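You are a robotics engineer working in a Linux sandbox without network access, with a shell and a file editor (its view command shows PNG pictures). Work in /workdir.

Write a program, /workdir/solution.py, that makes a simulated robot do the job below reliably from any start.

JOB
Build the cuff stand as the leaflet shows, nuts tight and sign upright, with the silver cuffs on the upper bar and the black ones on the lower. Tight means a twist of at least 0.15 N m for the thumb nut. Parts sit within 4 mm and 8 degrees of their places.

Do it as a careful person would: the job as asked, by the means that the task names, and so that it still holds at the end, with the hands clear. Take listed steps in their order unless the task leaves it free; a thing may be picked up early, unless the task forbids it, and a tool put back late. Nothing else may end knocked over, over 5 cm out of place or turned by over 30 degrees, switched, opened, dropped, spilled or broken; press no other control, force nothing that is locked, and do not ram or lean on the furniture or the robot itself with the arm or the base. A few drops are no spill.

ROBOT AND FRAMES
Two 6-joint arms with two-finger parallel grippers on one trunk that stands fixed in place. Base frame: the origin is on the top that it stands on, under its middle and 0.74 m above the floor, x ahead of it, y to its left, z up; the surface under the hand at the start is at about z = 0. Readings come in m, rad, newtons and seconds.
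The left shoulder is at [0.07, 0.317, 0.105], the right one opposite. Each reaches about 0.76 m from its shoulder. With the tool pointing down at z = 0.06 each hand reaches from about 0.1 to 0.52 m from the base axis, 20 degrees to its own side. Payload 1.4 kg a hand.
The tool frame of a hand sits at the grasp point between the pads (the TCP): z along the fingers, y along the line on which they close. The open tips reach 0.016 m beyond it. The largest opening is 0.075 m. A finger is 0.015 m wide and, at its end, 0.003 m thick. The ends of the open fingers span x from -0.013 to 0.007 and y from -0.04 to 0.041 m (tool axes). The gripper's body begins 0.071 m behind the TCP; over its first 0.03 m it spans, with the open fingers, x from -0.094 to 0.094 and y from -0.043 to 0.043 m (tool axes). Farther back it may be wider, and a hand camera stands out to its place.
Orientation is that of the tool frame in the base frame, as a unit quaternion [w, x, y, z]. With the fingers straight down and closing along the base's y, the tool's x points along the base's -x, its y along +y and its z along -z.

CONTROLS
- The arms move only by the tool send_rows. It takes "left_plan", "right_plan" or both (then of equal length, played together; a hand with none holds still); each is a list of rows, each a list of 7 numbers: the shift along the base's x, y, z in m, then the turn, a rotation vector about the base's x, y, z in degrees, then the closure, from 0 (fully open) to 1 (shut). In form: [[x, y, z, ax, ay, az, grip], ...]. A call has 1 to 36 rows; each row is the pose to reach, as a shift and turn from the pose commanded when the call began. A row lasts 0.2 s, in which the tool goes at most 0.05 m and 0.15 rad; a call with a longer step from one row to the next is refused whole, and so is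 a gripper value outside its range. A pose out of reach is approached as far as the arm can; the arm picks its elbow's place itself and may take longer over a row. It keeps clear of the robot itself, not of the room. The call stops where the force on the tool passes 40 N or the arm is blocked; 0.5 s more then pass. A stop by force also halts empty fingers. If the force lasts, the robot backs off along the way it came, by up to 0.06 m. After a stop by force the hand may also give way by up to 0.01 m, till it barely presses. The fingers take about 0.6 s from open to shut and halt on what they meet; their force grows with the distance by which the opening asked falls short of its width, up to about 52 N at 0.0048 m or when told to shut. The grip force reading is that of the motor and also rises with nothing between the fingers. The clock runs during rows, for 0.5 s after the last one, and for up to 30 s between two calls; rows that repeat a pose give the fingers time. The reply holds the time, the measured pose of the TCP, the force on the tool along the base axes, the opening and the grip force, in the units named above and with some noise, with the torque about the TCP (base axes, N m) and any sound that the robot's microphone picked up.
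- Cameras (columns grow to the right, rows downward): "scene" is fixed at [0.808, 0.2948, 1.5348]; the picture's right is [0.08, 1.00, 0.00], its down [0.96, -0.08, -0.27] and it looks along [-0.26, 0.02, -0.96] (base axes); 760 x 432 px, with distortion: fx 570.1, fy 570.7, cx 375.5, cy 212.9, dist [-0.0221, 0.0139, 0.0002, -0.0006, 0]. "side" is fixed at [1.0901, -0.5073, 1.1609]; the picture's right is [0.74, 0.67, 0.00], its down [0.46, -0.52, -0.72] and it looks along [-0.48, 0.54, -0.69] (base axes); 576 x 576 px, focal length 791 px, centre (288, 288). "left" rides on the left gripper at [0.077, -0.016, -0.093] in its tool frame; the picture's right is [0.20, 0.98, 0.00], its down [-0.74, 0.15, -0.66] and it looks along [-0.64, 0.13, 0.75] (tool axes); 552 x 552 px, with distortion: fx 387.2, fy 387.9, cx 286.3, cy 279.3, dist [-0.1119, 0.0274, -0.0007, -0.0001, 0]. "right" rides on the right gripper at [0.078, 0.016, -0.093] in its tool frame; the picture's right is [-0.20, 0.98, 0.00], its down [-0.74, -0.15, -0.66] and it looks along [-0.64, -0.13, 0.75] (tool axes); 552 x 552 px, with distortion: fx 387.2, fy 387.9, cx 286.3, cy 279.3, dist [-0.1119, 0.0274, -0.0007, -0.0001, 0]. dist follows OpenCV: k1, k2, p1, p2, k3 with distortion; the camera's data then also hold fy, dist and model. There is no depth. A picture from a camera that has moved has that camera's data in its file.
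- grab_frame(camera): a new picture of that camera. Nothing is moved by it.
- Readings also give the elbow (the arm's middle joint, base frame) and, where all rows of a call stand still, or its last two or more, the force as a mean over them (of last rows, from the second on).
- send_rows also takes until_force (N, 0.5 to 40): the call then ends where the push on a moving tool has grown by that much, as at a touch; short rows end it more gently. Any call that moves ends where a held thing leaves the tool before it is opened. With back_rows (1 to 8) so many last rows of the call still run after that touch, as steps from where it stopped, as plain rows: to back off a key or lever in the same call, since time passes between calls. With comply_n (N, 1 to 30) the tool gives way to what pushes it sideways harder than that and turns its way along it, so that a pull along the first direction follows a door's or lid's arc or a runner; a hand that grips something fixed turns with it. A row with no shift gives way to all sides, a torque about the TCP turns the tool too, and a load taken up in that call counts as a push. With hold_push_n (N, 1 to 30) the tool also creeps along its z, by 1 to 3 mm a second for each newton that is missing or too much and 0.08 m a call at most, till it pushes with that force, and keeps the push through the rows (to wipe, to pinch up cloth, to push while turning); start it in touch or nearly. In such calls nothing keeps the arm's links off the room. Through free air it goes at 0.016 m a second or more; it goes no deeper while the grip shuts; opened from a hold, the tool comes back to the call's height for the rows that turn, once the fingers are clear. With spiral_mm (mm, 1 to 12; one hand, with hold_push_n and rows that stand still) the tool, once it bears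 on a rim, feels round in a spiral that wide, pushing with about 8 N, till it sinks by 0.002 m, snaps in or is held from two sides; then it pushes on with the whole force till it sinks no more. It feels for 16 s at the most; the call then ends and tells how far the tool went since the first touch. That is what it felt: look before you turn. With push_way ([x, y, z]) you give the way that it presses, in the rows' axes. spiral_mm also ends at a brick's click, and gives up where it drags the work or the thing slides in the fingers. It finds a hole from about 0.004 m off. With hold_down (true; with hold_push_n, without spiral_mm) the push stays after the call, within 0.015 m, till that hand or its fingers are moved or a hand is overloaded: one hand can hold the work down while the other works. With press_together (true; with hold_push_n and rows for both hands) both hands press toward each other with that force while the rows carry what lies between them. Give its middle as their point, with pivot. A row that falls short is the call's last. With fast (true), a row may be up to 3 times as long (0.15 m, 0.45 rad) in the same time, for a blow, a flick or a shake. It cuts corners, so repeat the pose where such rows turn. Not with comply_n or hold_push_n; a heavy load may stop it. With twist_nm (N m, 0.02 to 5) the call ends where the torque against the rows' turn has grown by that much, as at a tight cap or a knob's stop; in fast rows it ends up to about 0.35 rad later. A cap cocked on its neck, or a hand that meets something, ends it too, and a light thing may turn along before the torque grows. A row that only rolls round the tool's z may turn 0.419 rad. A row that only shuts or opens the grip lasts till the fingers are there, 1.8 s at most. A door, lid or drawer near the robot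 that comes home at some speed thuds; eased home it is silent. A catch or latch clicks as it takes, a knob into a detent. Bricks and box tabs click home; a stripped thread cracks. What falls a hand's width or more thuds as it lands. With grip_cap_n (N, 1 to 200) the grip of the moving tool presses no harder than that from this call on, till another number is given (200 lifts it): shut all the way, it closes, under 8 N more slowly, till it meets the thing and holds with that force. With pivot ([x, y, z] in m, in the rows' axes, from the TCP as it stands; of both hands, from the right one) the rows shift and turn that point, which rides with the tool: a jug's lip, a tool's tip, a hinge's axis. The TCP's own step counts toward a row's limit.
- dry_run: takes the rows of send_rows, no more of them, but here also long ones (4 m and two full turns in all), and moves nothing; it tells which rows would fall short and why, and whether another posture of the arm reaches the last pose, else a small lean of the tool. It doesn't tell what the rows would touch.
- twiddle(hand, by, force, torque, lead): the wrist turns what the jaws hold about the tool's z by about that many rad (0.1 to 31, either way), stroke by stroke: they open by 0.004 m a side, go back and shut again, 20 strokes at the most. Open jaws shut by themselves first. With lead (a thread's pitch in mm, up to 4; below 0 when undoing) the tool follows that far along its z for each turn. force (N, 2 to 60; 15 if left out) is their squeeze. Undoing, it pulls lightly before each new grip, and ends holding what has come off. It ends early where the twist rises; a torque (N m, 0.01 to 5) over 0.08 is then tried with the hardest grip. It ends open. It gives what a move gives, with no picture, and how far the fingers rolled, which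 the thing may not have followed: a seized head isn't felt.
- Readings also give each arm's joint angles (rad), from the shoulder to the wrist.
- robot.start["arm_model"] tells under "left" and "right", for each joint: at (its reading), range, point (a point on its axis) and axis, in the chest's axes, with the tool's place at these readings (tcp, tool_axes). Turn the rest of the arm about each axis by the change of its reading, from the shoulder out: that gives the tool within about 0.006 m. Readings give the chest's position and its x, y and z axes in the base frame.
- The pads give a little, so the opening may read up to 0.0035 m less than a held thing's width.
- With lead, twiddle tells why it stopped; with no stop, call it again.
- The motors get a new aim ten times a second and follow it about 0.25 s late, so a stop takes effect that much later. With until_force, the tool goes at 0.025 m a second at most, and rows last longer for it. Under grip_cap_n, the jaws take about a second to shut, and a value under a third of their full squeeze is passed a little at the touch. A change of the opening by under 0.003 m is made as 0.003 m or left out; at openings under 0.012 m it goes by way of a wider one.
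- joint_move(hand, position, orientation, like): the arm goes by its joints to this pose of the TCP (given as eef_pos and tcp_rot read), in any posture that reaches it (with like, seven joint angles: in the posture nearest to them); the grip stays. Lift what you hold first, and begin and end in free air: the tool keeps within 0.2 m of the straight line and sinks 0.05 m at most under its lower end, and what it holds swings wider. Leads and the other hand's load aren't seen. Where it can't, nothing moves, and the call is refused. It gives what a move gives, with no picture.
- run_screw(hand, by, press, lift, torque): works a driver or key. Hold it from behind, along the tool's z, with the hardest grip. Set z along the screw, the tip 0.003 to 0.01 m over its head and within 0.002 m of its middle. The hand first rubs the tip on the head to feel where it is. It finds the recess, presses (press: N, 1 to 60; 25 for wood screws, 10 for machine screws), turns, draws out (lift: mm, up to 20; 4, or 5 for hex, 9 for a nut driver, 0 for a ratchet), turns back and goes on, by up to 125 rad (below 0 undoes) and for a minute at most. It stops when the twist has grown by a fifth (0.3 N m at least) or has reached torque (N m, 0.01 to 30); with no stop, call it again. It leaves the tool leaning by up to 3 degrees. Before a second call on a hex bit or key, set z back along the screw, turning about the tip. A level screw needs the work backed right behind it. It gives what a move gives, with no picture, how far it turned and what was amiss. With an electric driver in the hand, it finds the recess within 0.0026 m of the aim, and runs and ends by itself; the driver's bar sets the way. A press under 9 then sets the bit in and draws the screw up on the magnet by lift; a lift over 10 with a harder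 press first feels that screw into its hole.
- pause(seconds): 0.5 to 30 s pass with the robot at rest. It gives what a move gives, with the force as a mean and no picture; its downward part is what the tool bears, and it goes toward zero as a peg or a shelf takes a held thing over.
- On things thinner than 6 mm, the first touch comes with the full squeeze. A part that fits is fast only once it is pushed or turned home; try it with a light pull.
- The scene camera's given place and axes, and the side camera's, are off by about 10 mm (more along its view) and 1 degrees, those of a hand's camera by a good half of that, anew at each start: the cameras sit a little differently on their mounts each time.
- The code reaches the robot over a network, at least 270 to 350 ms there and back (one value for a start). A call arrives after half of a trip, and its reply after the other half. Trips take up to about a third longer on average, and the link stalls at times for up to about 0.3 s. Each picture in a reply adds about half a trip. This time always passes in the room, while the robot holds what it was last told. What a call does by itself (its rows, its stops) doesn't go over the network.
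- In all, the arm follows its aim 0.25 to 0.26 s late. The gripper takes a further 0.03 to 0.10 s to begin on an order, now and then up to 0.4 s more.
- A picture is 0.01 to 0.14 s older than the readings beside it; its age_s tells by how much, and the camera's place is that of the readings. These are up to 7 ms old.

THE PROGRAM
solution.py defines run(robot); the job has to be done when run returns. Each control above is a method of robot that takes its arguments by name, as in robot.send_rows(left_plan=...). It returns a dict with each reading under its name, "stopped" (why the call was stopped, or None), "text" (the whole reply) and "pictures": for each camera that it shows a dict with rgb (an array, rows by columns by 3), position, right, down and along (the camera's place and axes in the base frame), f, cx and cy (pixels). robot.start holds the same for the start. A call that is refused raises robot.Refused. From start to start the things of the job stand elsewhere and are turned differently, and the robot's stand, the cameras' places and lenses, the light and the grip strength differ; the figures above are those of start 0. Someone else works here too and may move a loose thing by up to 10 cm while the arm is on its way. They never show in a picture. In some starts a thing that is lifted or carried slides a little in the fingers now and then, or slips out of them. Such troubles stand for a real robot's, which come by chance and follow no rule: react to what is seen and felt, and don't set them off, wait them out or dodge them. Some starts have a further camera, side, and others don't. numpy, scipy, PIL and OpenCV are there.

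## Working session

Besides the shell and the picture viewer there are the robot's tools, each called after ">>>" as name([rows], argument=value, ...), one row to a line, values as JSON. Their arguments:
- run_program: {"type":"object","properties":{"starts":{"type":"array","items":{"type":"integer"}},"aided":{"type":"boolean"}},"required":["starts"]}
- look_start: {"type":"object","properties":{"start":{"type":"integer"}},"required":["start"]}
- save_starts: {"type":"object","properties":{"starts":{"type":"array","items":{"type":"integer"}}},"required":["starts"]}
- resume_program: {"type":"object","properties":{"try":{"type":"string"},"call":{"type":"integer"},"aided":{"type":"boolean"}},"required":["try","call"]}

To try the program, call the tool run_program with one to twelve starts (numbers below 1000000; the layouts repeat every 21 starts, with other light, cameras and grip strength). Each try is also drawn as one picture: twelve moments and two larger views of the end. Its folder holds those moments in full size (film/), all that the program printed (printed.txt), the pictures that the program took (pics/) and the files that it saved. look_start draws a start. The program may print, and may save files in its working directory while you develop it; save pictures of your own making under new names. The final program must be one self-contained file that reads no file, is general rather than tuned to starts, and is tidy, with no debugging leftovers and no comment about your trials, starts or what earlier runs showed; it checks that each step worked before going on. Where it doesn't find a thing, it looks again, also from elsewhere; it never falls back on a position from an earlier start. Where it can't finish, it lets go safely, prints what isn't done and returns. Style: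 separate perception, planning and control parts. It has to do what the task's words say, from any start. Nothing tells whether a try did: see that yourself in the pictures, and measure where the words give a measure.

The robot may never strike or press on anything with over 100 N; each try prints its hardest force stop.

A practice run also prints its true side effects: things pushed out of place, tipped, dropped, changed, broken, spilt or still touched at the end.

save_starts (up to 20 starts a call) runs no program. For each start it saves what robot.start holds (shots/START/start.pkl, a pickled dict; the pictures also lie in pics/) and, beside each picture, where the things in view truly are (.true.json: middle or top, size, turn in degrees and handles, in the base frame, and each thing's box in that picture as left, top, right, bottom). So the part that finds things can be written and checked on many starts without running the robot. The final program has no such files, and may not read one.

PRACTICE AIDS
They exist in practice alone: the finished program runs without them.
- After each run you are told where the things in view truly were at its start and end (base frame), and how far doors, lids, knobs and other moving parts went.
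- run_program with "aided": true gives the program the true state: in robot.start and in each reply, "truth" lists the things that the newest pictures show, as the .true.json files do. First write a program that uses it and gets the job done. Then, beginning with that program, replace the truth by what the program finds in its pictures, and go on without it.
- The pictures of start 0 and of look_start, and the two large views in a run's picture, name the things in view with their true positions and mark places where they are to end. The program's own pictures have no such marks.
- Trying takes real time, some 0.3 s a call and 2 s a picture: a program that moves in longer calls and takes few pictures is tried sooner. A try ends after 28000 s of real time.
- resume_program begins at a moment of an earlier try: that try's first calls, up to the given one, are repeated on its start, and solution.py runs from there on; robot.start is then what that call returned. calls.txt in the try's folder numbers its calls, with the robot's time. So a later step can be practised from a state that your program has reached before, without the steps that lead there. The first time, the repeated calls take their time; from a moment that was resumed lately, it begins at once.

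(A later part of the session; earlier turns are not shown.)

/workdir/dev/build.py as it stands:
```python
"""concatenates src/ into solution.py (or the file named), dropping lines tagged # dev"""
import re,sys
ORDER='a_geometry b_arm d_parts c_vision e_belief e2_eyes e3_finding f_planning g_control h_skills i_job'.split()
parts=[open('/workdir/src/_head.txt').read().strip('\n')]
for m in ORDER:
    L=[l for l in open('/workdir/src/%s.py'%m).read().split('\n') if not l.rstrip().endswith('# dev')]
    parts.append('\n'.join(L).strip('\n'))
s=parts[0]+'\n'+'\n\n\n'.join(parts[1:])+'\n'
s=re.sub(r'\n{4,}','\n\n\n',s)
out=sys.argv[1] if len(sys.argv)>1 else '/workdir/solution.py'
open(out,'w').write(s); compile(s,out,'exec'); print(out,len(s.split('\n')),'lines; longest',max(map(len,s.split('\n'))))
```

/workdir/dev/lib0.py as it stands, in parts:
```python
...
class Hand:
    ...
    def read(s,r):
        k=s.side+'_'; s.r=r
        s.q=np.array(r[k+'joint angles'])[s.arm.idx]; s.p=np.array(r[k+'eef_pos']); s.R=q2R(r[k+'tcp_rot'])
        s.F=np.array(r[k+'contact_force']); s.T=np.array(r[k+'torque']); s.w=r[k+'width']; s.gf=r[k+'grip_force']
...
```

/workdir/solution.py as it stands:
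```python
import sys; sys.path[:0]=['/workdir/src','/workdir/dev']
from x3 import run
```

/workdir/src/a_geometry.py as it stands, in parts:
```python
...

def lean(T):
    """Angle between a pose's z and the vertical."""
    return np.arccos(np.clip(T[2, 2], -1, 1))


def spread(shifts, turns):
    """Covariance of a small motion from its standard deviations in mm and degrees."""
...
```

```bash
cd /workdir && python3 - <<'E'
p='src/a_geometry.py'; s=open(p).read()
a='''def lean(T):
    """Angle between a pose's z and the vertical."""
    return np.arccos(np.clip(T[2, 2], -1, 1))


'''
assert a in s; open(p,'w').write(s.replace(a,''))
E
python3 dev/build.py && grep -n '"""\|# ' solution.py | grep -v -- '-----' | sed -n 1,400p | awk -F: '$1>235 && !($1>410 && $1<650) && $1<2130' | cut -d: -f2- | sed 's/^ *//' | cut -c1-150
```

```text
/workdir/solution.py 2799 lines; longest 125
# The left arm: kinematics, its errors, and the room that it takes up
"""Closed-form kinematics, measured off the robot's arm model. Works on stacks of postures."""
"""Tool poses, and the shoulder, elbow, forearm ends, wrist centre and the wrist's axes."""
"""Postures for tool poses, not held to the joints' limits; NaN where out of reach."""
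"""Rough torque of gravity on each joint (N m), with a load (kg) at the fingers."""
"""Least distance of any joint from the end of its useful range (rad); negative if beyond."""
"""Centres and radii of balls that cover the upper arm, the forearm and the wrist."""
"""How far the hand is from the arm's foot and upper arm."""
"""The hand as its own camera sees it; only the fingers' outline is matched to pictures."""
"""Balls (x, y, z, radius in the tool's axes) that cover the shut fingers."""
"""The same for the gripper's body, the wrist and the camera on its stalk."""
"""The finger balls' centres for each opening."""
# The parts: their shapes (mm), how they may be held, and where the leaflet puts them
# Brightness, redness and yellowness against the board's (logarithms), and how much each varies.
"""How many deviations, squared, tones against the board's are from a material's."""
"""The image's values at fractional pixels."""
"""The picture at half its size, bright where it shows a fine pattern and dark elsewhere."""
"""A smaller picture of the same camera, made from an image of this one's size."""
"""Pixels of points that are given in the camera's axes."""
"""Which of the points (camera's axes) are in the picture and behind none of the screens."""
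"""For each edge direction, how near (within about reach pixels) a clear edge is: 0 to 1."""
"""Offset along each normal to the likeliest edge, and that edge's clearness from 0 to 1."""
"""Moves each offset to where the light changes fastest; blur does not shift that place."""
"""The edge points of a shape that show in a picture when the shape is at T (camera's axes)."""
"""Pixels, edge normals and the pixels' change with a small motion of the shape."""
"""How many pixels the edges may be off."""
"""A shape's pose in the camera's axes, what the picture tells about it, and how well it fits."""
"""The information that is left when a further error is reckoned with."""
"""Coarse search: the few poses within the covariance whose edges lie best on the picture's."""
"""The first draws that differ from one another by gap pixels."""
"""Fine fit of the edges, starting at T and held lightly to the expected pose.
A small piece of the outline tells next to nothing about the distance."""
# Perception: one Kalman filter over the arm's errors, the cameras' places and the things' poses
"""Carries a small motion from a pose's own axes to those that the pose is given in."""
"""Like spread, but given along the world's axes for a thing at T."""
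"""A pose, with its small motion for a change in each of the filter's unknowns."""
"""Something with a pose of its own, which is given in its parent's axes or the world's."""
"""The balls that stand for it, in its parent's axes."""
"""Shapes and poses of what is to be kept clear of besides: the leaflet behind the board, and the robot."""
"""Forgets all about the body and starts from this pose."""
"""From now on the body moves with that parent, or with nothing; it may be given another stance."""
"""A new reading of the joints; the more a joint has turned, the less its wobble is known."""
"""Carries the arm's own axes to the world's."""
"""How far the body's origin may be off, in the world or from another body."""
"""Takes in that the frame is at T, as surely as the information matrix says."""
# Perception: what the hand camera tells about things whose places are roughly known
"""What may hide the body, in the camera's axes."""
"""How much of the body's edges should show in the picture."""
"""Whether the body shows about where it is believed to be; if so, the belief is sharpened.
Slack is the covariance of a move that it may have made since it was last seen."""
"""The picture's tones at those of the points on a body (camera's axes) that show."""
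"""Whether the picture has the body's colour within its outline at T."""
"""The same for a loose thing, which may lie tilted on an edge, or have rolled."""
"""The same for a thing that was only sighted from afar, and may lie in any of its stances."""
# Perception: finding things anywhere on the table by their colours, in a picture from above
# How a kind looks from above as it lies. Patches are (material, weight, x range, y range, height), in mm; the
# look repeats after period degrees, tells the turn to within doubt degrees, and a clear score is not chance.
"""A picture, laid out as a map of the table that tells of each spot what it seems made of."""
"""An image of the picture's size as a map of the level z, with zeros out of view."""
"""How much of each cell about the origin a turned rectangle (mm) covers."""
"""The rectangle that is greenest against its surroundings."""
"""Leaves out of account what lies within each set of points."""
"""Tells the materials apart by their colours against the board's; False if too little of it shows."""
"""For each turn and spot, how well the kind's patches are filled, less what spills round them."""
"""For each spot, how surely the board lies all round it; the holder has nearly the table's colour."""
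"""The likeliest pose of such a thing on the ground (the board or the base), away from the shunned places."""
"""The best find close to a pose, or None if a thing there would be partly hidden or does not lie as usual."""
"""Keeps stock of the loose things, with the scene camera and the hand camera."""
"""The picture's map without the robot and the bodies to leave out; None if it shows too little."""
"""Takes in that the camera shows the body lying at T, which is as uncertain as the camera's own place."""
"""Looks in the picture for each thing that is missing; for what has fallen, on the base as well."""
"""The body is not where it was thought to be. Only the base, with all on it, is still kept clear of."""
"""Two things cannot be in one place: where the body is in another, the smaller was a mistake."""
"""Looks with the scene camera whether loose things have been moved, and if so, where to."""
# Planning: what is in the way, how to hold a part, where to look from, and how to get there
"""The things that the arm has to keep clear of. A lenient room is for checking a move that is under way."""
"""For each set of balls, its least distance from anything, the table included."""
"""For a part lying at each pose, its least distance from the things around it."""
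"""How far the fingers, and how far all the rest, are from touching anything; and how high the hand is."""
"""For each row of tool poses, a cost of coming near the joints' ends."""
"""For each row of tool poses, a cost of coming near things."""
"""How readily a part that slips at each pose would go over the table's front edge, just beyond the board's."""
"""For each eye, whether something stands between it and the point."""
"""Costs floors + extra(indices), worked out only for the likeliest candidates; else infinite."""
"""The cheapest of some pairs of a plan and the part that it is for."""
"""The poses on the way to each grasp and up from it."""
"""The poses that bring a part along its way with each grasp, and the hand back from its end."""
"""For each grasp, a cost of the part's lower end being at the picture's edge, or the part close to the lens."""
"""For each grasp, the cost of the best of the lyings in which the hand comes from above and clears the table."""
"""For each step on a base at that pose: its ways, and the shapes that stand by then."""
"""Grows a tree of postures from each end till the two meet. Near the ends it needs less margin and height."""
"""How far one gets going straight from a to b: b itself, a posture on the way, or None."""
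"""A posture to try: the end's pose backed off and lifted, or one between the ends and raised."""
"""Small steps from a cramped end, each to where there is more room and the arm is more nearly raised."""
"""Bends a route so that the part in the fingers stays low, and away from the table's edge."""
"""The clearance to keep on the way, which is wider as long as the arm's errors are unknown."""
"""Many grasps of a part in which only the pads come near it."""
"""The best plan to take a part at start and bring it along one of the ways."""
"""The best of the ways for the part as it sits in the fingers."""
"""The best plan to lay a part down at one of the rests: level, or else as little askew as the grasp allows."""
"""A way to a free place for the part in the fingers."""
"""A plan that brings a part which is hard to get at to a place that is free in the later room."""
"""The pool's indices that serve best for one of the stacks of moves, and their costs."""
"""Poses in which a part could lie on a free, handy place of the board."""
"""For these grasps of the pool, the twins with which they come from above at a part that lies."""
"""A plan that lays a part down where, in the later room, it can be taken anew for one of the ways."""
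"""How hard it is to pick up a part, going by its tenth best grasp."""
"""Builds the stand in thought on a base at that pose: how hard the hardest steps would be."""
"""Whether the stand can be built with ease on a base at that pose."""
"""A plan that brings the base to a handy place, slot toward the arm."""
"""The lowest way for the base, held with a fingertip in each of its holes."""
"""A plan that drags the base a little toward the middle of the arm's reach, shut fingertips in one hole."""
"""The widest clockwise swing of the tool about a nut's centre, and where to come in and out."""
"""A posture close to near in which the hand camera sees the point past the fingertips.
The view keeps to the line along, the more so the longer that vector is."""
"""A free pose to the side of T, from which the camera sees the seat that the held body hides at T; else T."""
"""Postures that lead from start to goal: high up and well clear of everything, where there is room."""
# Control: rows for the left hand. Postures and poses are the true ones, as the belief has them
"""The pose that the tool was last sent to."""
"""One row for each posture, given as the joints are to read it. The fingers move first, or midway."""
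"""Rows that lead through these postures, starting and ending gently."""
"""Moves straight in the joints' space from posture to posture, slowing down at each."""
"""Moves the tool along straight lines through the poses."""
"""In free air: from now on, lead the soft joints by a share of what they trail."""
"""Brings the tool to the pose in free air."""
```

>>> run_program(starts=[200,201,202,203,204,205,206,207,208,209,210,211])

```text
start 200: the program ran to its end; ended at 1386 s after 571 calls; force stops 0; side effects: none; picture: runs/050_start200/film.png
truly, at the start (base frame, m): stand base middle [0.306, 0.435, 0.022], turned -1.0 degrees; short post middle [0.31, 0.629, 0.019], turned -74.0 degrees; velvet bar middle [0.195, 0.142, 0.032], turned 103.0 degrees; black polish cuff middle [0.516, 0.181, 0.04], turned 106.0 degrees; black polish cuff middle [0.43, -0.001, 0.04], turned 0.0 degrees; tall post middle [0.24, 0.671, 0.019], turned -22.0 degrees; velvet bar middle [0.346, 0.205, 0.032], turned 87.0 degrees; silver cuff middle [0.467, 0.567, 0.04], turned 149.0 degrees; silver cuff middle [0.421, 0.783, 0.04], turned 60.0 degrees; cream sign middle [0.45, 0.47, 0.037], turned 90.0 degrees; thumb nut middle [0.437, 0.216, 0.015], turned 147.0 degrees; thumb nut middle [0.404, 0.263, 0.015], turned 22.0 degrees; green work board middle [0.355, 0.4, 0.005], turned 90.0 degrees; boxed cuff middle [0.235, -0.295, 0.034], turned 180.0 degrees; boxed cuff middle [0.235, -0.39, 0.034], turned 180.0 degrees; sign holder middle [0.45, 0.47, 0.016], turned 90.0 degrees
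truly, at the end (base frame, m): stand base middle [0.296, 0.456, 0.022], turned -5.0 degrees; short post middle [0.294, 0.434, 0.084], turned 83.0 degrees; velvet bar middle [0.3, 0.508, 0.203], turned -6.0 degrees; black polish cuff middle [0.349, 0.43, 0.113], turned 176.0 degrees; black polish cuff middle [0.239, 0.438, 0.113], turned -4.0 degrees; tall post middle [0.3, 0.508, 0.126], turned -6.0 degrees; velvet bar middle [0.294, 0.434, 0.118], turned 176.0 degrees; silver cuff middle [0.356, 0.501, 0.198], turned 174.0 degrees; silver cuff middle [0.244, 0.514, 0.198], turned -6.0 degrees; cream sign middle [0.291, 0.392, 0.048], turned -5.0 degrees; thumb nut middle [0.294, 0.434, 0.147], turned 173.0 degrees; thumb nut middle [0.3, 0.508, 0.232], turned -10.0 degrees; boxed cuff middle [0.235, -0.295, 0.034], turned 180.0 degrees; boxed cuff middle [0.235, -0.39, 0.034], turned 180.0 degrees
The cuff stand is built.

start 201: the program ran to its end; ended at 351 s after 148 calls; force stops 0; side effects: none; picture: runs/050_start201/film.png
truly, at the start (base frame, m): stand base middle [0.295, 0.333, 0.022], turned 90.0 degrees; short post middle [0.31, 0.562, 0.019], turned -72.0 degrees; velvet bar middle [0.25, 0.063, 0.032], turned 90.0 degrees; black polish cuff middle [0.504, 0.179, 0.04], turned -127.0 degrees; black polish cuff middle [0.548, 0.053, 0.036], turned 11.0 degrees; tall post middle [0.24, 0.604, 0.019], turned -19.0 degrees; velvet bar middle [0.34, 0.063, 0.032], turned 90.0 degrees; silver cuff middle [0.508, 0.496, 0.04], turned -100.0 degrees; silver cuff middle [0.406, 0.611, 0.04], turned -108.0 degrees; cream sign middle [0.45, 0.403, 0.037], turned 90.0 degrees; thumb nut middle [0.362, 0.459, 0.015], turned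 -6.0 degrees; thumb nut middle [0.359, 0.54, 0.015], turned -20.0 degrees; cuff stand leaflet middle [0.07, 0.645, 0.133], turned 90.0 degrees; boxed cuff middle [0.235, -0.345, 0.034], turned 180.0 degrees; boxed cuff middle [0.235, -0.44, 0.034], turned 180.0 degrees; green work board middle [0.355, 0.333, 0.005], turned 90.0 degrees
truly, at the end (base frame, m): stand base middle [0.33, 0.327, 0.022], turned -39.0 degrees; short post middle [0.317, 0.31, 0.084], turned -39.0 degrees; velvet bar middle [0.25, 0.063, 0.032], turned 90.0 degrees; black polish cuff middle [0.504, 0.179, 0.04], turned -127.0 degrees; black polish cuff middle [0.548, 0.053, 0.036], turned 11.0 degrees; tall post middle [0.24, 0.509, 0.019], turned -24.0 degrees; velvet bar middle [0.34, 0.063, 0.032], turned 90.0 degrees; silver cuff middle [0.508, 0.496, 0.04], turned -100.0 degrees; silver cuff middle [0.407, 0.611, 0.04], turned -108.0 degrees; cream sign middle [0.292, 0.278, 0.048], turned -39.0 degrees; thumb nut middle [0.362, 0.459, 0.015], turned -6.0 degrees; thumb nut middle [0.359, 0.54, 0.015], turned -20.0 degrees; boxed cuff middle [0.235, -0.345, 0.034], turned 180.0 degrees; boxed cuff middle [0.235, -0.44, 0.034], turned 180.0 degrees
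tall post: the tall post is not where it was
tall post: the fingers did not close on the tall post
tall post: the fingers did not close on the tall post
tall post: the tall post is not where it was
tall post: the fingers did not close on the tall post
tall post: the fingers did not close on the tall post
Not done: tall post, lower bar, upper bar, lower nut, upper nut, first silver cuff, second silver cuff, first black cuff, second black cuff, last check

start 202: the program ran to its end; ended at 1416 s after 592 calls; force stops 0; side effects: none; picture: runs/050_start202/film.png
truly, at the start (base frame, m): stand base middle [0.348, 0.412, 0.022], turned 91.0 degrees; short post middle [0.361, 0.64, 0.019], turned -73.0 degrees; velvet bar middle [0.336, 0.086, 0.032], turned 90.0 degrees; black polish cuff middle [0.524, 0.191, 0.04], turned -94.0 degrees; black polish cuff middle [0.535, 0.094, 0.04], turned -34.0 degrees; tall post middle [0.29, 0.682, 0.019], turned -15.0 degrees; velvet bar middle [0.396, 0.142, 0.032], turned 91.0 degrees; silver cuff middle [0.423, 0.725, 0.04], turned 158.0 degrees; silver cuff middle [0.473, 0.822, 0.04], turned 37.0 degrees; cream sign middle [0.502, 0.483, 0.037], turned 91.0 degrees; thumb nut middle [0.557, 0.272, 0.015], turned 175.0 degrees; thumb nut middle [0.462, 0.282, 0.015], turned 133.0 degrees; boxed cuff middle [0.285, -0.295, 0.034], turned 180.0 degrees; green work board middle [0.408, 0.412, 0.005], turned 91.0 degrees; boxed cuff middle [0.285, -0.39, 0.034], turned 180.0 degrees; sign holder middle [0.502, 0.483, 0.016], turned 91.0 degrees
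truly, at the end (base frame, m): stand base middle [0.362, 0.405, 0.022], turned -25.0 degrees; short post middle [0.353, 0.385, 0.084], turned 67.0 degrees; velvet bar middle [0.353, 0.385, 0.118], turned 155.0 degrees; black polish cuff middle [0.403, 0.362, 0.113], turned -25.0 degrees; black polish cuff middle [0.302, 0.409, 0.113], turned -25.0 degrees; tall post middle [0.384, 0.452, 0.126], turned -24.0 degrees; velvet bar middle [0.384, 0.453, 0.203], turned 156.0 degrees; silver cuff middle [0.435, 0.43, 0.198], turned 155.0 degrees; silver cuff middle [0.334, 0.476, 0.198], turned -24.0 degrees; cream sign middle [0.337, 0.347, 0.048], turned -25.0 degrees; thumb nut middle [0.353, 0.385, 0.147], turned -129.0 degrees; thumb nut middle [0.384, 0.452, 0.232], turned 62.0 degrees; boxed cuff middle [0.285, -0.295, 0.034], turned 180.0 degrees; boxed cuff middle [0.285, -0.39, 0.034], turned 180.0 degrees
placing the base: the arm was stopped (stopped in row 5 (left hand): the held thing left the tool; the commanded pose is now the measured one)
tall post: the tall post is not where it was
The cuff stand is built.

start 203: the program ran to its end; ended at 1664 s after 663 calls; force stops 0; side effects: none; picture: runs/050_start203/film.png
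truly, at the start (base frame, m): stand base middle [0.349, 0.398, 0.022], turned 90.0 degrees; short post middle [0.363, 0.627, 0.019], turned -74.0 degrees; velvet bar middle [0.197, 0.164, 0.027], turned 64.0 degrees; black polish cuff middle [0.525, 0.372, 0.04], turned -14.0 degrees; black polish cuff middle [0.483, 0.121, 0.04], turned 128.0 degrees; tall post middle [0.293, 0.669, 0.019], turned -21.0 degrees; velvet bar middle [0.395, 0.128, 0.032], turned 90.0 degrees; silver cuff middle [0.559, 0.626, 0.04], turned 45.0 degrees; silver cuff middle [0.405, 0.775, 0.04], turned -13.0 degrees; cream sign middle [0.504, 0.469, 0.037], turned 90.0 degrees; thumb nut middle [0.517, 0.02, 0.015], turned -177.0 degrees; thumb nut middle [0.572, 0.212, 0.015], turned 148.0 degrees; cuff stand leaflet middle [0.07, 0.625, 0.133], turned 92.0 degrees; boxed cuff middle [0.285, -0.295, 0.034], turned 180.0 degrees; boxed cuff middle [0.285, -0.39, 0.034], turned 180.0 degrees; green work board middle [0.409, 0.398, 0.005], turned 90.0 degrees
truly, at the end (base frame, m): stand base middle [0.347, 0.404, 0.022], turned -107.0 degrees; short post middle [0.326, 0.41, 0.084], turned 72.0 degrees; velvet bar middle [0.326, 0.41, 0.118], turned -107.0 degrees; black polish cuff middle [0.31, 0.357, 0.113], turned 73.0 degrees; black polish cuff middle [0.342, 0.461, 0.113], turned -107.0 degrees; tall post middle [0.397, 0.389, 0.126], turned 71.0 degrees; velvet bar middle [0.397, 0.389, 0.203], turned -107.0 degrees; silver cuff middle [0.414, 0.444, 0.198], turned 73.0 degrees; silver cuff middle [0.38, 0.335, 0.198], turned -107.0 degrees; cream sign middle [0.286, 0.423, 0.047], turned 73.0 degrees; thumb nut middle [0.397, 0.389, 0.232], turned -165.0 degrees; thumb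 nut middle [0.326, 0.41, 0.147], turned 172.0 degrees; boxed cuff middle [0.285, -0.295, 0.034], turned 180.0 degrees; boxed cuff middle [0.285, -0.39, 0.034], turned 180.0 degrees
tall post: the tall post is not where it was
second black cuff: the black cuff does not show in the fingers
second black cuff: the arm was stopped (stopped in row 5 (left hand): the held thing left the tool; the commanded pose is now the measured one)
The cuff stand is built.

start 204: the program ran to its end; ended at 1494 s after 610 calls; force stops 0; side effects: none; picture: runs/050_start204/film.png
truly, at the start (base frame, m): stand base middle [0.298, 0.399, 0.022], turned 90.0 degrees; short post middle [0.313, 0.628, 0.019], turned -77.0 degrees; velvet bar middle [0.166, 0.291, 0.027], turned 89.0 degrees; black polish cuff middle [0.525, 0.226, 0.04], turned -111.0 degrees; black polish cuff middle [0.523, 0.138, 0.04], turned 29.0 degrees; tall post middle [0.242, 0.67, 0.019], turned -28.0 degrees; velvet bar middle [0.356, 0.172, 0.032], turned -165.0 degrees; silver cuff middle [0.455, 0.77, 0.04], turned 137.0 degrees; silver cuff middle [0.527, 0.585, 0.04], turned 18.0 degrees; cream sign middle [0.453, 0.47, 0.037], turned 90.0 degrees; thumb nut middle [0.402, 0.266, 0.015], turned -121.0 degrees; thumb nut middle [0.538, 0.456, 0.011], turned -26.0 degrees; green work board middle [0.358, 0.399, 0.005], turned 90.0 degrees; boxed cuff middle [0.235, -0.295, 0.034], turned 180.0 degrees; boxed cuff middle [0.235, -0.39, 0.034], turned 180.0 degrees; sign holder middle [0.453, 0.47, 0.016], turned 90.0 degrees
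truly, at the end (base frame, m): stand base middle [0.336, 0.401, 0.022], turned -43.0 degrees; short post middle [0.321, 0.385, 0.084], turned -43.0 degrees; velvet bar middle [0.321, 0.385, 0.118], turned -43.0 degrees; black polish cuff middle [0.361, 0.348, 0.113], turned -43.0 degrees; black polish cuff middle [0.281, 0.423, 0.113], turned -43.0 degrees; tall post middle [0.372, 0.439, 0.126], turned -43.0 degrees; velvet bar middle [0.371, 0.439, 0.203], turned 137.0 degrees; silver cuff middle [0.411, 0.401, 0.198], turned 137.0 degrees; silver cuff middle [0.331, 0.476, 0.198], turned -43.0 degrees; cream sign middle [0.293, 0.353, 0.048], turned -43.0 degrees; thumb nut middle [0.372, 0.439, 0.232], turned 120.0 degrees; thumb nut middle [0.321, 0.385, 0.147], turned 144.0 degrees; boxed cuff middle [0.235, -0.295, 0.034], turned 180.0 degrees; boxed cuff middle [0.235, -0.39, 0.034], turned 180.0 degrees
upper nut: the arm was stopped (stopped in row 5 (left hand): the held thing left the tool; the commanded pose is now the measured one)
The cuff stand is built.

start 205: the program ran to its end; ended at 1439 s after 608 calls; force stops 0; side effects: none; picture: runs/050_start205/film.png
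truly, at the start (base frame, m): stand base middle [0.272, 0.316, 0.022], turned -8.0 degrees; short post middle [0.322, 0.582, 0.019], turned -66.0 degrees; velvet bar middle [0.258, 0.084, 0.032], turned 90.0 degrees; black polish cuff middle [0.504, 0.135, 0.04], turned -179.0 degrees; black polish cuff middle [0.427, 0.101, 0.04], turned -115.0 degrees; tall post middle [0.252, 0.625, 0.019], turned -7.0 degrees; velvet bar middle [0.348, 0.083, 0.032], turned 90.0 degrees; silver cuff middle [0.509, 0.567, 0.04], turned 156.0 degrees; silver cuff middle [0.491, 0.687, 0.04], turned 69.0 degrees; cream sign middle [0.46, 0.422, 0.037], turned 90.0 degrees; thumb nut middle [0.52, 0.005, 0.015], turned -87.0 degrees; thumb nut middle [0.5, 0.208, 0.015], turned 16.0 degrees; green work board middle [0.365, 0.353, 0.005], turned 90.0 degrees; sign holder middle [0.46, 0.422, 0.016], turned 90.0 degrees; boxed cuff middle [0.235, -0.345, 0.034], turned 180.0 degrees; boxed cuff middle [0.235, -0.44, 0.034], turned 180.0 degrees
truly, at the end (base frame, m): stand base middle [0.352, 0.336, 0.022], turned -38.0 degrees; short post middle [0.339, 0.319, 0.084], turned -40.0 degrees; velvet bar middle [0.339, 0.319, 0.118], turned 141.0 degrees; black polish cuff middle [0.295, 0.353, 0.113], turned 141.0 degrees; black polish cuff middle [0.382, 0.284, 0.113], turned -39.0 degrees; tall post middle [0.384, 0.377, 0.126], turned -36.0 degrees; velvet bar middle [0.384, 0.377, 0.203], turned 141.0 degrees; silver cuff middle [0.342, 0.411, 0.198], turned 141.0 degrees; silver cuff middle [0.428, 0.342, 0.198], turned -39.0 degrees; cream sign middle [0.314, 0.286, 0.048], turned -38.0 degrees; thumb nut middle [0.339, 0.319, 0.147], turned -32.0 degrees; thumb nut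 middle [0.384, 0.377, 0.232], turned -163.0 degrees; boxed cuff middle [0.235, -0.345, 0.034], turned 180.0 degrees; boxed cuff middle [0.235, -0.44, 0.034], turned 180.0 degrees
tall post: the arm was stopped (stopped in row 6 (left hand): the held thing left the tool; the commanded pose is now the measured one)
lower bar: the bar is not where it was
The cuff stand is built.

start 206: the program ran to its end; ended at 1315 s after 526 calls; force stops 0; side effects: none; picture: runs/050_start206/film.png
truly, at the start (base frame, m): stand base middle [0.307, 0.321, 0.022], turned 92.0 degrees; short post middle [0.315, 0.55, 0.019], turned -67.0 degrees; velvet bar middle [0.292, 0.052, 0.032], turned -88.0 degrees; black polish cuff middle [0.456, 0.076, 0.04], turned 89.0 degrees; black polish cuff middle [0.207, -0.028, 0.04], turned 176.0 degrees; tall post middle [0.244, 0.59, 0.019], turned -9.0 degrees; velvet bar middle [0.376, 0.032, 0.032], turned -85.0 degrees; silver cuff middle [0.372, 0.525, 0.04], turned -159.0 degrees; silver cuff middle [0.451, 0.706, 0.04], turned 142.0 degrees; cream sign middle [0.46, 0.395, 0.037], turned 92.0 degrees; thumb nut middle [0.428, 0.185, 0.015], turned -60.0 degrees; thumb nut middle [0.461, -0.032, 0.015], turned 111.0 degrees; cuff stand leaflet middle [0.036, 0.65, 0.133], turned 91.0 degrees; green work board middle [0.367, 0.322, 0.005], turned 92.0 degrees; sign holder middle [0.46, 0.395, 0.016], turned 92.0 degrees
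truly, at the end (base frame, m): stand base middle [0.335, 0.301, 0.022], turned -52.0 degrees; short post middle [0.318, 0.287, 0.084], turned -51.0 degrees; velvet bar middle [0.318, 0.287, 0.118], turned -51.0 degrees; black polish cuff middle [0.351, 0.245, 0.113], turned 129.0 degrees; black polish cuff middle [0.283, 0.331, 0.113], turned -51.0 degrees; tall post middle [0.376, 0.333, 0.126], turned -50.0 degrees; velvet bar middle [0.376, 0.333, 0.203], turned -55.0 degrees; silver cuff middle [0.344, 0.377, 0.198], turned 125.0 degrees; silver cuff middle [0.408, 0.286, 0.198], turned 124.0 degrees; cream sign middle [0.285, 0.262, 0.048], turned 128.0 degrees; thumb nut middle [0.376, 0.333, 0.232], turned 117.0 degrees; thumb nut middle [0.318, 0.287, 0.147], turned 126.0 degrees; sign holder middle [0.46, 0.395, 0.016], turned 92.0 degrees; green work board middle [0.367, 0.322, 0.005], turned 92.0 degrees
tall post: the tall post is not where it was
The cuff stand is built.

start 207: the program ran to its end; ended at 1428 s after 554 calls; force stops 0; side effects: none; picture: runs/050_start207/film.png
truly, at the start (base frame, m): stand base middle [0.297, 0.322, 0.022], turned 83.0 degrees; short post middle [0.31, 0.579, 0.019], turned -74.0 degrees; velvet bar middle [0.25, 0.08, 0.032], turned 90.0 degrees; black polish cuff middle [0.431, -0.036, 0.04], turned -121.0 degrees; black polish cuff middle [0.465, 0.182, 0.04], turned -126.0 degrees; tall post middle [0.24, 0.621, 0.019], turned -14.0 degrees; velvet bar middle [0.34, 0.08, 0.032], turned 90.0 degrees; silver cuff middle [0.536, 0.594, 0.038], turned -144.0 degrees; silver cuff middle [0.485, 0.741, 0.04], turned 177.0 degrees; cream sign middle [0.45, 0.42, 0.037], turned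 90.0 degrees; thumb nut middle [0.515, 0.291, 0.015], turned 60.0 degrees; thumb nut middle [0.419, 0.488, 0.015], turned -159.0 degrees; green work board middle [0.355, 0.35, 0.005], turned 90.0 degrees; sign holder middle [0.45, 0.42, 0.016], turned 90.0 degrees; boxed cuff middle [0.235, -0.345, 0.034], turned 180.0 degrees; boxed cuff middle [0.235, -0.44, 0.034], turned 180.0 degrees
truly, at the end (base frame, m): stand base middle [0.327, 0.343, 0.022], turned -37.0 degrees; short post middle [0.314, 0.326, 0.084], turned -35.0 degrees; velvet bar middle [0.358, 0.385, 0.203], turned 143.0 degrees; black polish cuff middle [0.359, 0.293, 0.113], turned -36.0 degrees; black polish cuff middle [0.268, 0.359, 0.113], turned -36.0 degrees; tall post middle [0.358, 0.385, 0.126], turned -37.0 degrees; velvet bar middle [0.314, 0.326, 0.118], turned 144.0 degrees; silver cuff middle [0.314, 0.418, 0.198], turned 143.0 degrees; silver cuff middle [0.404, 0.351, 0.198], turned 143.0 degrees; cream sign middle [0.289, 0.291, 0.047], turned -37.0 degrees; thumb nut middle [0.358, 0.385, 0.232], turned 14.0 degrees; thumb nut middle [0.314, 0.326, 0.147], turned -104.0 degrees; boxed cuff middle [0.235, -0.345, 0.034], turned 180.0 degrees; boxed cuff middle [0.235, -0.44, 0.034], turned 180.0 degrees
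The cuff stand is built.

start 208: the program ran to its end; ended at 1363 s after 581 calls; force stops 0; side effects: none; picture: runs/050_start208/film.png
truly, at the start (base frame, m): stand base middle [0.295, 0.35, 0.022], turned 90.0 degrees; short post middle [0.31, 0.579, 0.019], turned -73.0 degrees; velvet bar middle [0.213, 0.105, 0.032], turned 105.0 degrees; black polish cuff middle [0.49, 0.138, 0.04], turned 1.0 degrees; black polish cuff middle [0.404, 0.047, 0.04], turned -5.0 degrees; tall post middle [0.24, 0.621, 0.019], turned -14.0 degrees; velvet bar middle [0.34, 0.08, 0.032], turned 90.0 degrees; silver cuff middle [0.379, 0.528, 0.04], turned -35.0 degrees; silver cuff middle [0.508, 0.55, 0.04], turned 166.0 degrees; cream sign middle [0.45, 0.42, 0.037], turned 90.0 degrees; thumb nut middle [0.519, 0.36, 0.015], turned -161.0 degrees; thumb nut middle [0.503, -0.003, 0.015], turned 33.0 degrees; green work board middle [0.355, 0.35, 0.005], turned 90.0 degrees; sign holder middle [0.45, 0.42, 0.016], turned 90.0 degrees; boxed cuff middle [0.235, -0.345, 0.034], turned 180.0 degrees; boxed cuff middle [0.235, -0.44, 0.034], turned 180.0 degrees
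truly, at the end (base frame, m): stand base middle [0.311, 0.32, 0.022], turned -141.0 degrees; short post middle [0.297, 0.336, 0.084], turned -50.0 degrees; velvet bar middle [0.297, 0.337, 0.118], turned -141.0 degrees; black polish cuff middle [0.255, 0.302, 0.113], turned 39.0 degrees; black polish cuff middle [0.34, 0.372, 0.113], turned 40.0 degrees; tall post middle [0.343, 0.279, 0.126], turned 39.0 degrees; velvet bar middle [0.343, 0.279, 0.203], turned -140.0 degrees; silver cuff middle [0.3, 0.243, 0.198], turned -140.0 degrees; silver cuff middle [0.387, 0.316, 0.198], turned -140.0 degrees; cream sign middle [0.27, 0.368, 0.048], turned 39.0 degrees; thumb nut middle [0.297, 0.336, 0.147], turned -90.0 degrees; thumb nut middle [0.343, 0.279, 0.232], turned 51.0 degrees; boxed cuff middle [0.235, -0.345, 0.034], turned 180.0 degrees; boxed cuff middle [0.235, -0.44, 0.034], turned 180.0 degrees
The cuff stand is built.

start 209: the program ran to its end; ended at 3951 s after 1732 calls; force stops 0; side effects: none; picture: runs/050_start209/film.png
truly, at the start (base frame, m): stand base middle [0.306, 0.349, 0.022], turned 180.0 degrees; short post middle [0.31, 0.629, 0.019], turned -77.0 degrees; velvet bar middle [0.219, 0.068, 0.032], turned 115.0 degrees; black polish cuff middle [0.458, 0.227, 0.04], turned 37.0 degrees; black polish cuff middle [0.502, 0.008, 0.04], turned -47.0 degrees; tall post middle [0.24, 0.671, 0.019], turned -8.0 degrees; velvet bar middle [0.34, 0.13, 0.032], turned 90.0 degrees; silver cuff middle [0.517, 0.55, 0.04], turned 12.0 degrees; silver cuff middle [0.424, 0.773, 0.04], turned 59.0 degrees; cream sign middle [0.45, 0.47, 0.037], turned 90.0 degrees; thumb nut middle [0.488, 0.148, 0.015], turned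 -136.0 degrees; thumb nut middle [0.515, 0.398, 0.015], turned 19.0 degrees; green work board middle [0.355, 0.4, 0.005], turned 90.0 degrees; boxed cuff middle [0.235, -0.295, 0.034], turned 180.0 degrees; boxed cuff middle [0.235, -0.39, 0.034], turned 180.0 degrees; sign holder middle [0.45, 0.47, 0.016], turned 90.0 degrees
truly, at the end (base frame, m): stand base middle [0.296, 0.409, 0.022], turned -109.0 degrees; short post middle [0.275, 0.416, 0.084], turned 71.0 degrees; velvet bar middle [0.345, 0.392, 0.203], turned -111.0 degrees; black polish cuff middle [0.457, 0.229, 0.04], turned 39.0 degrees; black polish cuff middle [0.502, 0.008, 0.04], turned -47.0 degrees; tall post middle [0.345, 0.392, 0.126], turned 71.0 degrees; velvet bar middle [0.275, 0.416, 0.118], turned -109.0 degrees; silver cuff middle [0.517, 0.55, 0.04], turned 12.0 degrees; silver cuff middle [0.424, 0.773, 0.04], turned 59.0 degrees; cream sign middle [0.235, 0.431, 0.047], turned 71.0 degrees; thumb nut middle [0.344, 0.392, 0.232], turned 157.0 degrees; thumb nut middle [0.275, 0.416, 0.147], turned 121.0 degrees; boxed cuff middle [0.235, -0.295, 0.034], turned 180.0 degrees; boxed cuff middle [0.235, -0.39, 0.034], turned 180.0 degrees
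tall post: the arm was stopped (stopped in row 5 (left hand): the held thing left the tool; the commanded pose is now the measured one)
lower nut: the arm was stopped (stopped in row 6 (left hand): the held thing left the tool; the commanded pose is now the measured one)
upper nut: the nut does not get tight
upper nut: the nut does not get tight
upper nut: the nut does not get tight
upper nut: the nut does not get tight
upper nut: the nut does not get tight
upper nut: the nut does not get tight
Not done: upper nut, first silver cuff, second silver cuff, first black cuff, second black cuff, last check

start 210: the program ran to its end; ended at 1429 s after 595 calls; force stops 0; side effects: none; picture: runs/050_start210/film.png
truly, at the start (base frame, m): stand base middle [0.247, 0.296, 0.022], turned 7.0 degrees; short post middle [0.313, 0.571, 0.019], turned -63.0 degrees; velvet bar middle [0.166, 0.052, 0.027], turned 84.0 degrees; black polish cuff middle [0.45, -0.063, 0.04], turned 140.0 degrees; black polish cuff middle [0.453, 0.029, 0.04], turned 91.0 degrees; tall post middle [0.242, 0.613, 0.019], turned -7.0 degrees; velvet bar middle [0.394, 0.102, 0.032], turned 6.0 degrees; silver cuff middle [0.483, 0.523, 0.04], turned 90.0 degrees; silver cuff middle [0.513, 0.716, 0.04], turned -57.0 degrees; cream sign middle [0.454, 0.414, 0.037], turned 91.0 degrees; thumb nut middle [0.518, 0.427, 0.015], turned -145.0 degrees; thumb nut middle [0.428, 0.189, 0.015], turned -6.0 degrees; cuff stand leaflet middle [0.072, 0.639, 0.133], turned 89.0 degrees; boxed cuff middle [0.235, -0.345, 0.034], turned 180.0 degrees; boxed cuff middle [0.235, -0.44, 0.034], turned 180.0 degrees; green work board middle [0.36, 0.343, 0.005], turned 91.0 degrees
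truly, at the end (base frame, m): stand base middle [0.346, 0.307, 0.022], turned -51.0 degrees; short post middle [0.329, 0.292, 0.084], turned -51.0 degrees; velvet bar middle [0.386, 0.339, 0.203], turned -51.0 degrees; black polish cuff middle [0.296, 0.334, 0.113], turned 128.0 degrees; black polish cuff middle [0.365, 0.248, 0.113], turned 128.0 degrees; tall post middle [0.386, 0.339, 0.126], turned -51.0 degrees; velvet bar middle [0.329, 0.292, 0.118], turned -51.0 degrees; silver cuff middle [0.422, 0.294, 0.198], turned -51.0 degrees; silver cuff middle [0.35, 0.383, 0.198], turned -51.0 degrees; cream sign middle [0.297, 0.266, 0.048], turned -51.0 degrees; thumb nut middle [0.386, 0.339, 0.232], turned 151.0 degrees; thumb nut middle [0.329, 0.292, 0.147], turned 56.0 degrees; boxed cuff middle [0.235, -0.345, 0.034], turned 180.0 degrees; boxed cuff middle [0.235, -0.44, 0.034], turned 180.0 degrees
placing the base: the nut seems to have been moved
The cuff stand is built.

start 211: the program ran to its end; ended at 1021 s after 372 calls; force stops 0; side effects: none; picture: runs/050_start211/film.png
truly, at the start (base frame, m): stand base middle [0.345, 0.4, 0.022], turned 90.0 degrees; short post middle [0.36, 0.629, 0.019], turned -72.0 degrees; velvet bar middle [0.211, 0.303, 0.027], turned -89.0 degrees; black polish cuff middle [0.525, 0.229, 0.04], turned 14.0 degrees; black polish cuff middle [0.279, 0.044, 0.04], turned 94.0 degrees; tall post middle [0.29, 0.671, 0.019], turned -19.0 degrees; velvet bar middle [0.39, 0.13, 0.032], turned 90.0 degrees; silver cuff middle [0.428, 0.781, 0.04], turned -44.0 degrees; silver cuff middle [0.526, 0.774, 0.04], turned -141.0 degrees; cream sign middle [0.5, 0.47, 0.037], turned 90.0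 degrees; thumb nut middle [0.464, 0.307, 0.015], turned -63.0 degrees; thumb nut middle [0.557, 0.135, 0.015], turned -125.0 degrees; boxed cuff middle [0.285, -0.295, 0.034], turned 180.0 degrees; green work board middle [0.405, 0.4, 0.005], turned 90.0 degrees; boxed cuff middle [0.285, -0.39, 0.034], turned 180.0 degrees; sign holder middle [0.5, 0.47, 0.016], turned 90.0 degrees
truly, at the end (base frame, m): stand base middle [0.354, 0.425, 0.022], turned -99.0 degrees; short post middle [0.333, 0.429, 0.084], turned 84.0 degrees; velvet bar middle [0.406, 0.418, 0.203], turned 81.0 degrees; black polish cuff middle [0.525, 0.229, 0.04], turned 14.0 degrees; black polish cuff middle [0.279, 0.044, 0.04], turned 94.0 degrees; tall post middle [0.406, 0.417, 0.126], turned 83.0 degrees; velvet bar middle [0.333, 0.429, 0.118], turned -100.0 degrees; silver cuff middle [0.428, 0.781, 0.04], turned -44.0 degrees; silver cuff middle [0.526, 0.774, 0.04], turned -141.0 degrees; cream sign middle [0.292, 0.436, 0.048], turned 81.0 degrees; thumb nut middle [0.406, 0.417, 0.232], turned -110.0 degrees; thumb nut middle [0.333, 0.429, 0.147], turned -110.0 degrees; boxed cuff middle [0.285, -0.295, 0.034], turned 180.0 degrees; boxed cuff middle [0.285, -0.39, 0.034], turned 180.0 degrees
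first silver cuff: there is no way to take the first silver cuff
first silver cuff: there is no way to take the first silver cuff
first silver cuff: there is no way to take the first silver cuff
first silver cuff: there is no way to take the first silver cuff
first silver cuff: there is no way to take the first silver cuff
first silver cuff: there is no way to take the first silver cuff
Not done: first silver cuff, second silver cuff, first black cuff, second black cuff, last check
```

```bash
cd /workdir; ls runs/050_start201 runs/050_start201/pics | head -100; cat runs/050_start201/calls.txt | tail -75 | cut -c1-160
```

```text
runs/050_start201:
calls.txt
film
film.png
pics
printed.txt
solution.py

runs/050_start201/pics:
000_left.json
000_left.png
000_right.json
000_right.png
000_scene.json
000_scene.png
000_side.json
000_side.png
004_left.json
004_left.png
007_left.json
007_left.png
009_left.json
009_left.png
012_left.json
012_left.png
015_left.json
015_left.png
018_left.json
018_left.png
020_left.json
020_left.png
023_left.json
023_left.png
026_left.json
026_left.png
029_left.json
029_left.png
032_scene.json
032_scene.png
033_left.json
033_left.png
036_left.json
036_left.png
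046_left.json
046_left.png
049_scene.json
049_scene.png
050_left.json
050_left.png
056_left.json
056_left.png
059_scene.json
059_scene.png
060_left.json
060_left.png
063_left.json
063_left.png
067_left.json
067_left.png
071_left.json
071_left.png
074_scene.json
074_scene.png
075_left.json
075_left.png
082_left.json
082_left.png
084_scene.json
084_scene.png
085_left.json
085_left.png
091_left.json
091_left.png
094_scene.json
094_scene.png
095_left.json
095_left.png
101_left.json
101_left.png
104_scene.json
104_scene.png
105_left.json
105_left.png
109_left.json
109_left.png
114_left.json
114_left.png
118_left.json
118_left.png
121_scene.json
121_scene.png
122_left.json
122_left.png
124_left.json
124_left.png
126_left.json
126_left.png
129_scene.json
129_scene.png
130_left.json
74 199.4 s grab_frame
75 206.1 s send_rows
76 206.4 s grab_frame
77 207.3 s grab_frame
78 209.8 s send_rows
79 211.0 s send_rows
80 212.6 s send_rows
81 214.0 s send_rows
82 215.8 s send_rows
83 216.1 s grab_frame
84 224.4 s send_rows
85 224.7 s grab_frame
86 225.9 s grab_frame
87 228.3 s send_rows
88 229.5 s send_rows
89 230.7 s send_rows
90 231.1 s grab_frame
91 234.0 s send_rows
92 235.4 s send_rows
93 236.8 s send_rows
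94 237.1 s grab_frame
95 239.3 s send_rows
96 240.6 s send_rows
97 242.3 s send_rows
98 242.7 s grab_frame
99 252.7 s send_rows
100 252.9 s grab_frame
101 254.0 s grab_frame
102 257.4 s send_rows
103 257.7 s grab_frame
104 261.5 s send_rows
105 261.8 s grab_frame
106 267.6 s send_rows
107 267.9 s grab_frame
108 268.9 s grab_frame
109 271.9 s send_rows
110 273.5 s send_rows
111 274.9 s send_rows
112 277.2 s send_rows
113 278.8 s send_rows
114 279.1 s grab_frame
115 285.1 s send_rows
116 285.4 s grab_frame
117 286.4 s grab_frame
118 289.3 s send_rows
119 290.9 s send_rows
120 292.3 s send_rows
121 294.7 s send_rows
122 296.4 s send_rows
123 296.6 s grab_frame
124 302.6 s send_rows
125 302.8 s grab_frame
126 303.9 s grab_frame
127 306.9 s send_rows
128 307.2 s grab_frame
129 312.9 s send_rows
130 313.2 s grab_frame
131 314.2 s grab_frame
132 317.0 s send_rows
133 318.6 s send_rows
134 320.0 s send_rows
135 322.2 s send_rows
136 323.9 s send_rows
137 324.2 s grab_frame
138 329.8 s send_rows
139 330.1 s grab_frame
140 331.1 s grab_frame
141 334.1 s send_rows
142 335.3 s send_rows
143 336.9 s send_rows
144 338.3 s send_rows
145 340.9 s send_rows
146 342.9 s send_rows
147 343.2 s grab_frame
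148 350.8 s send_rows
```

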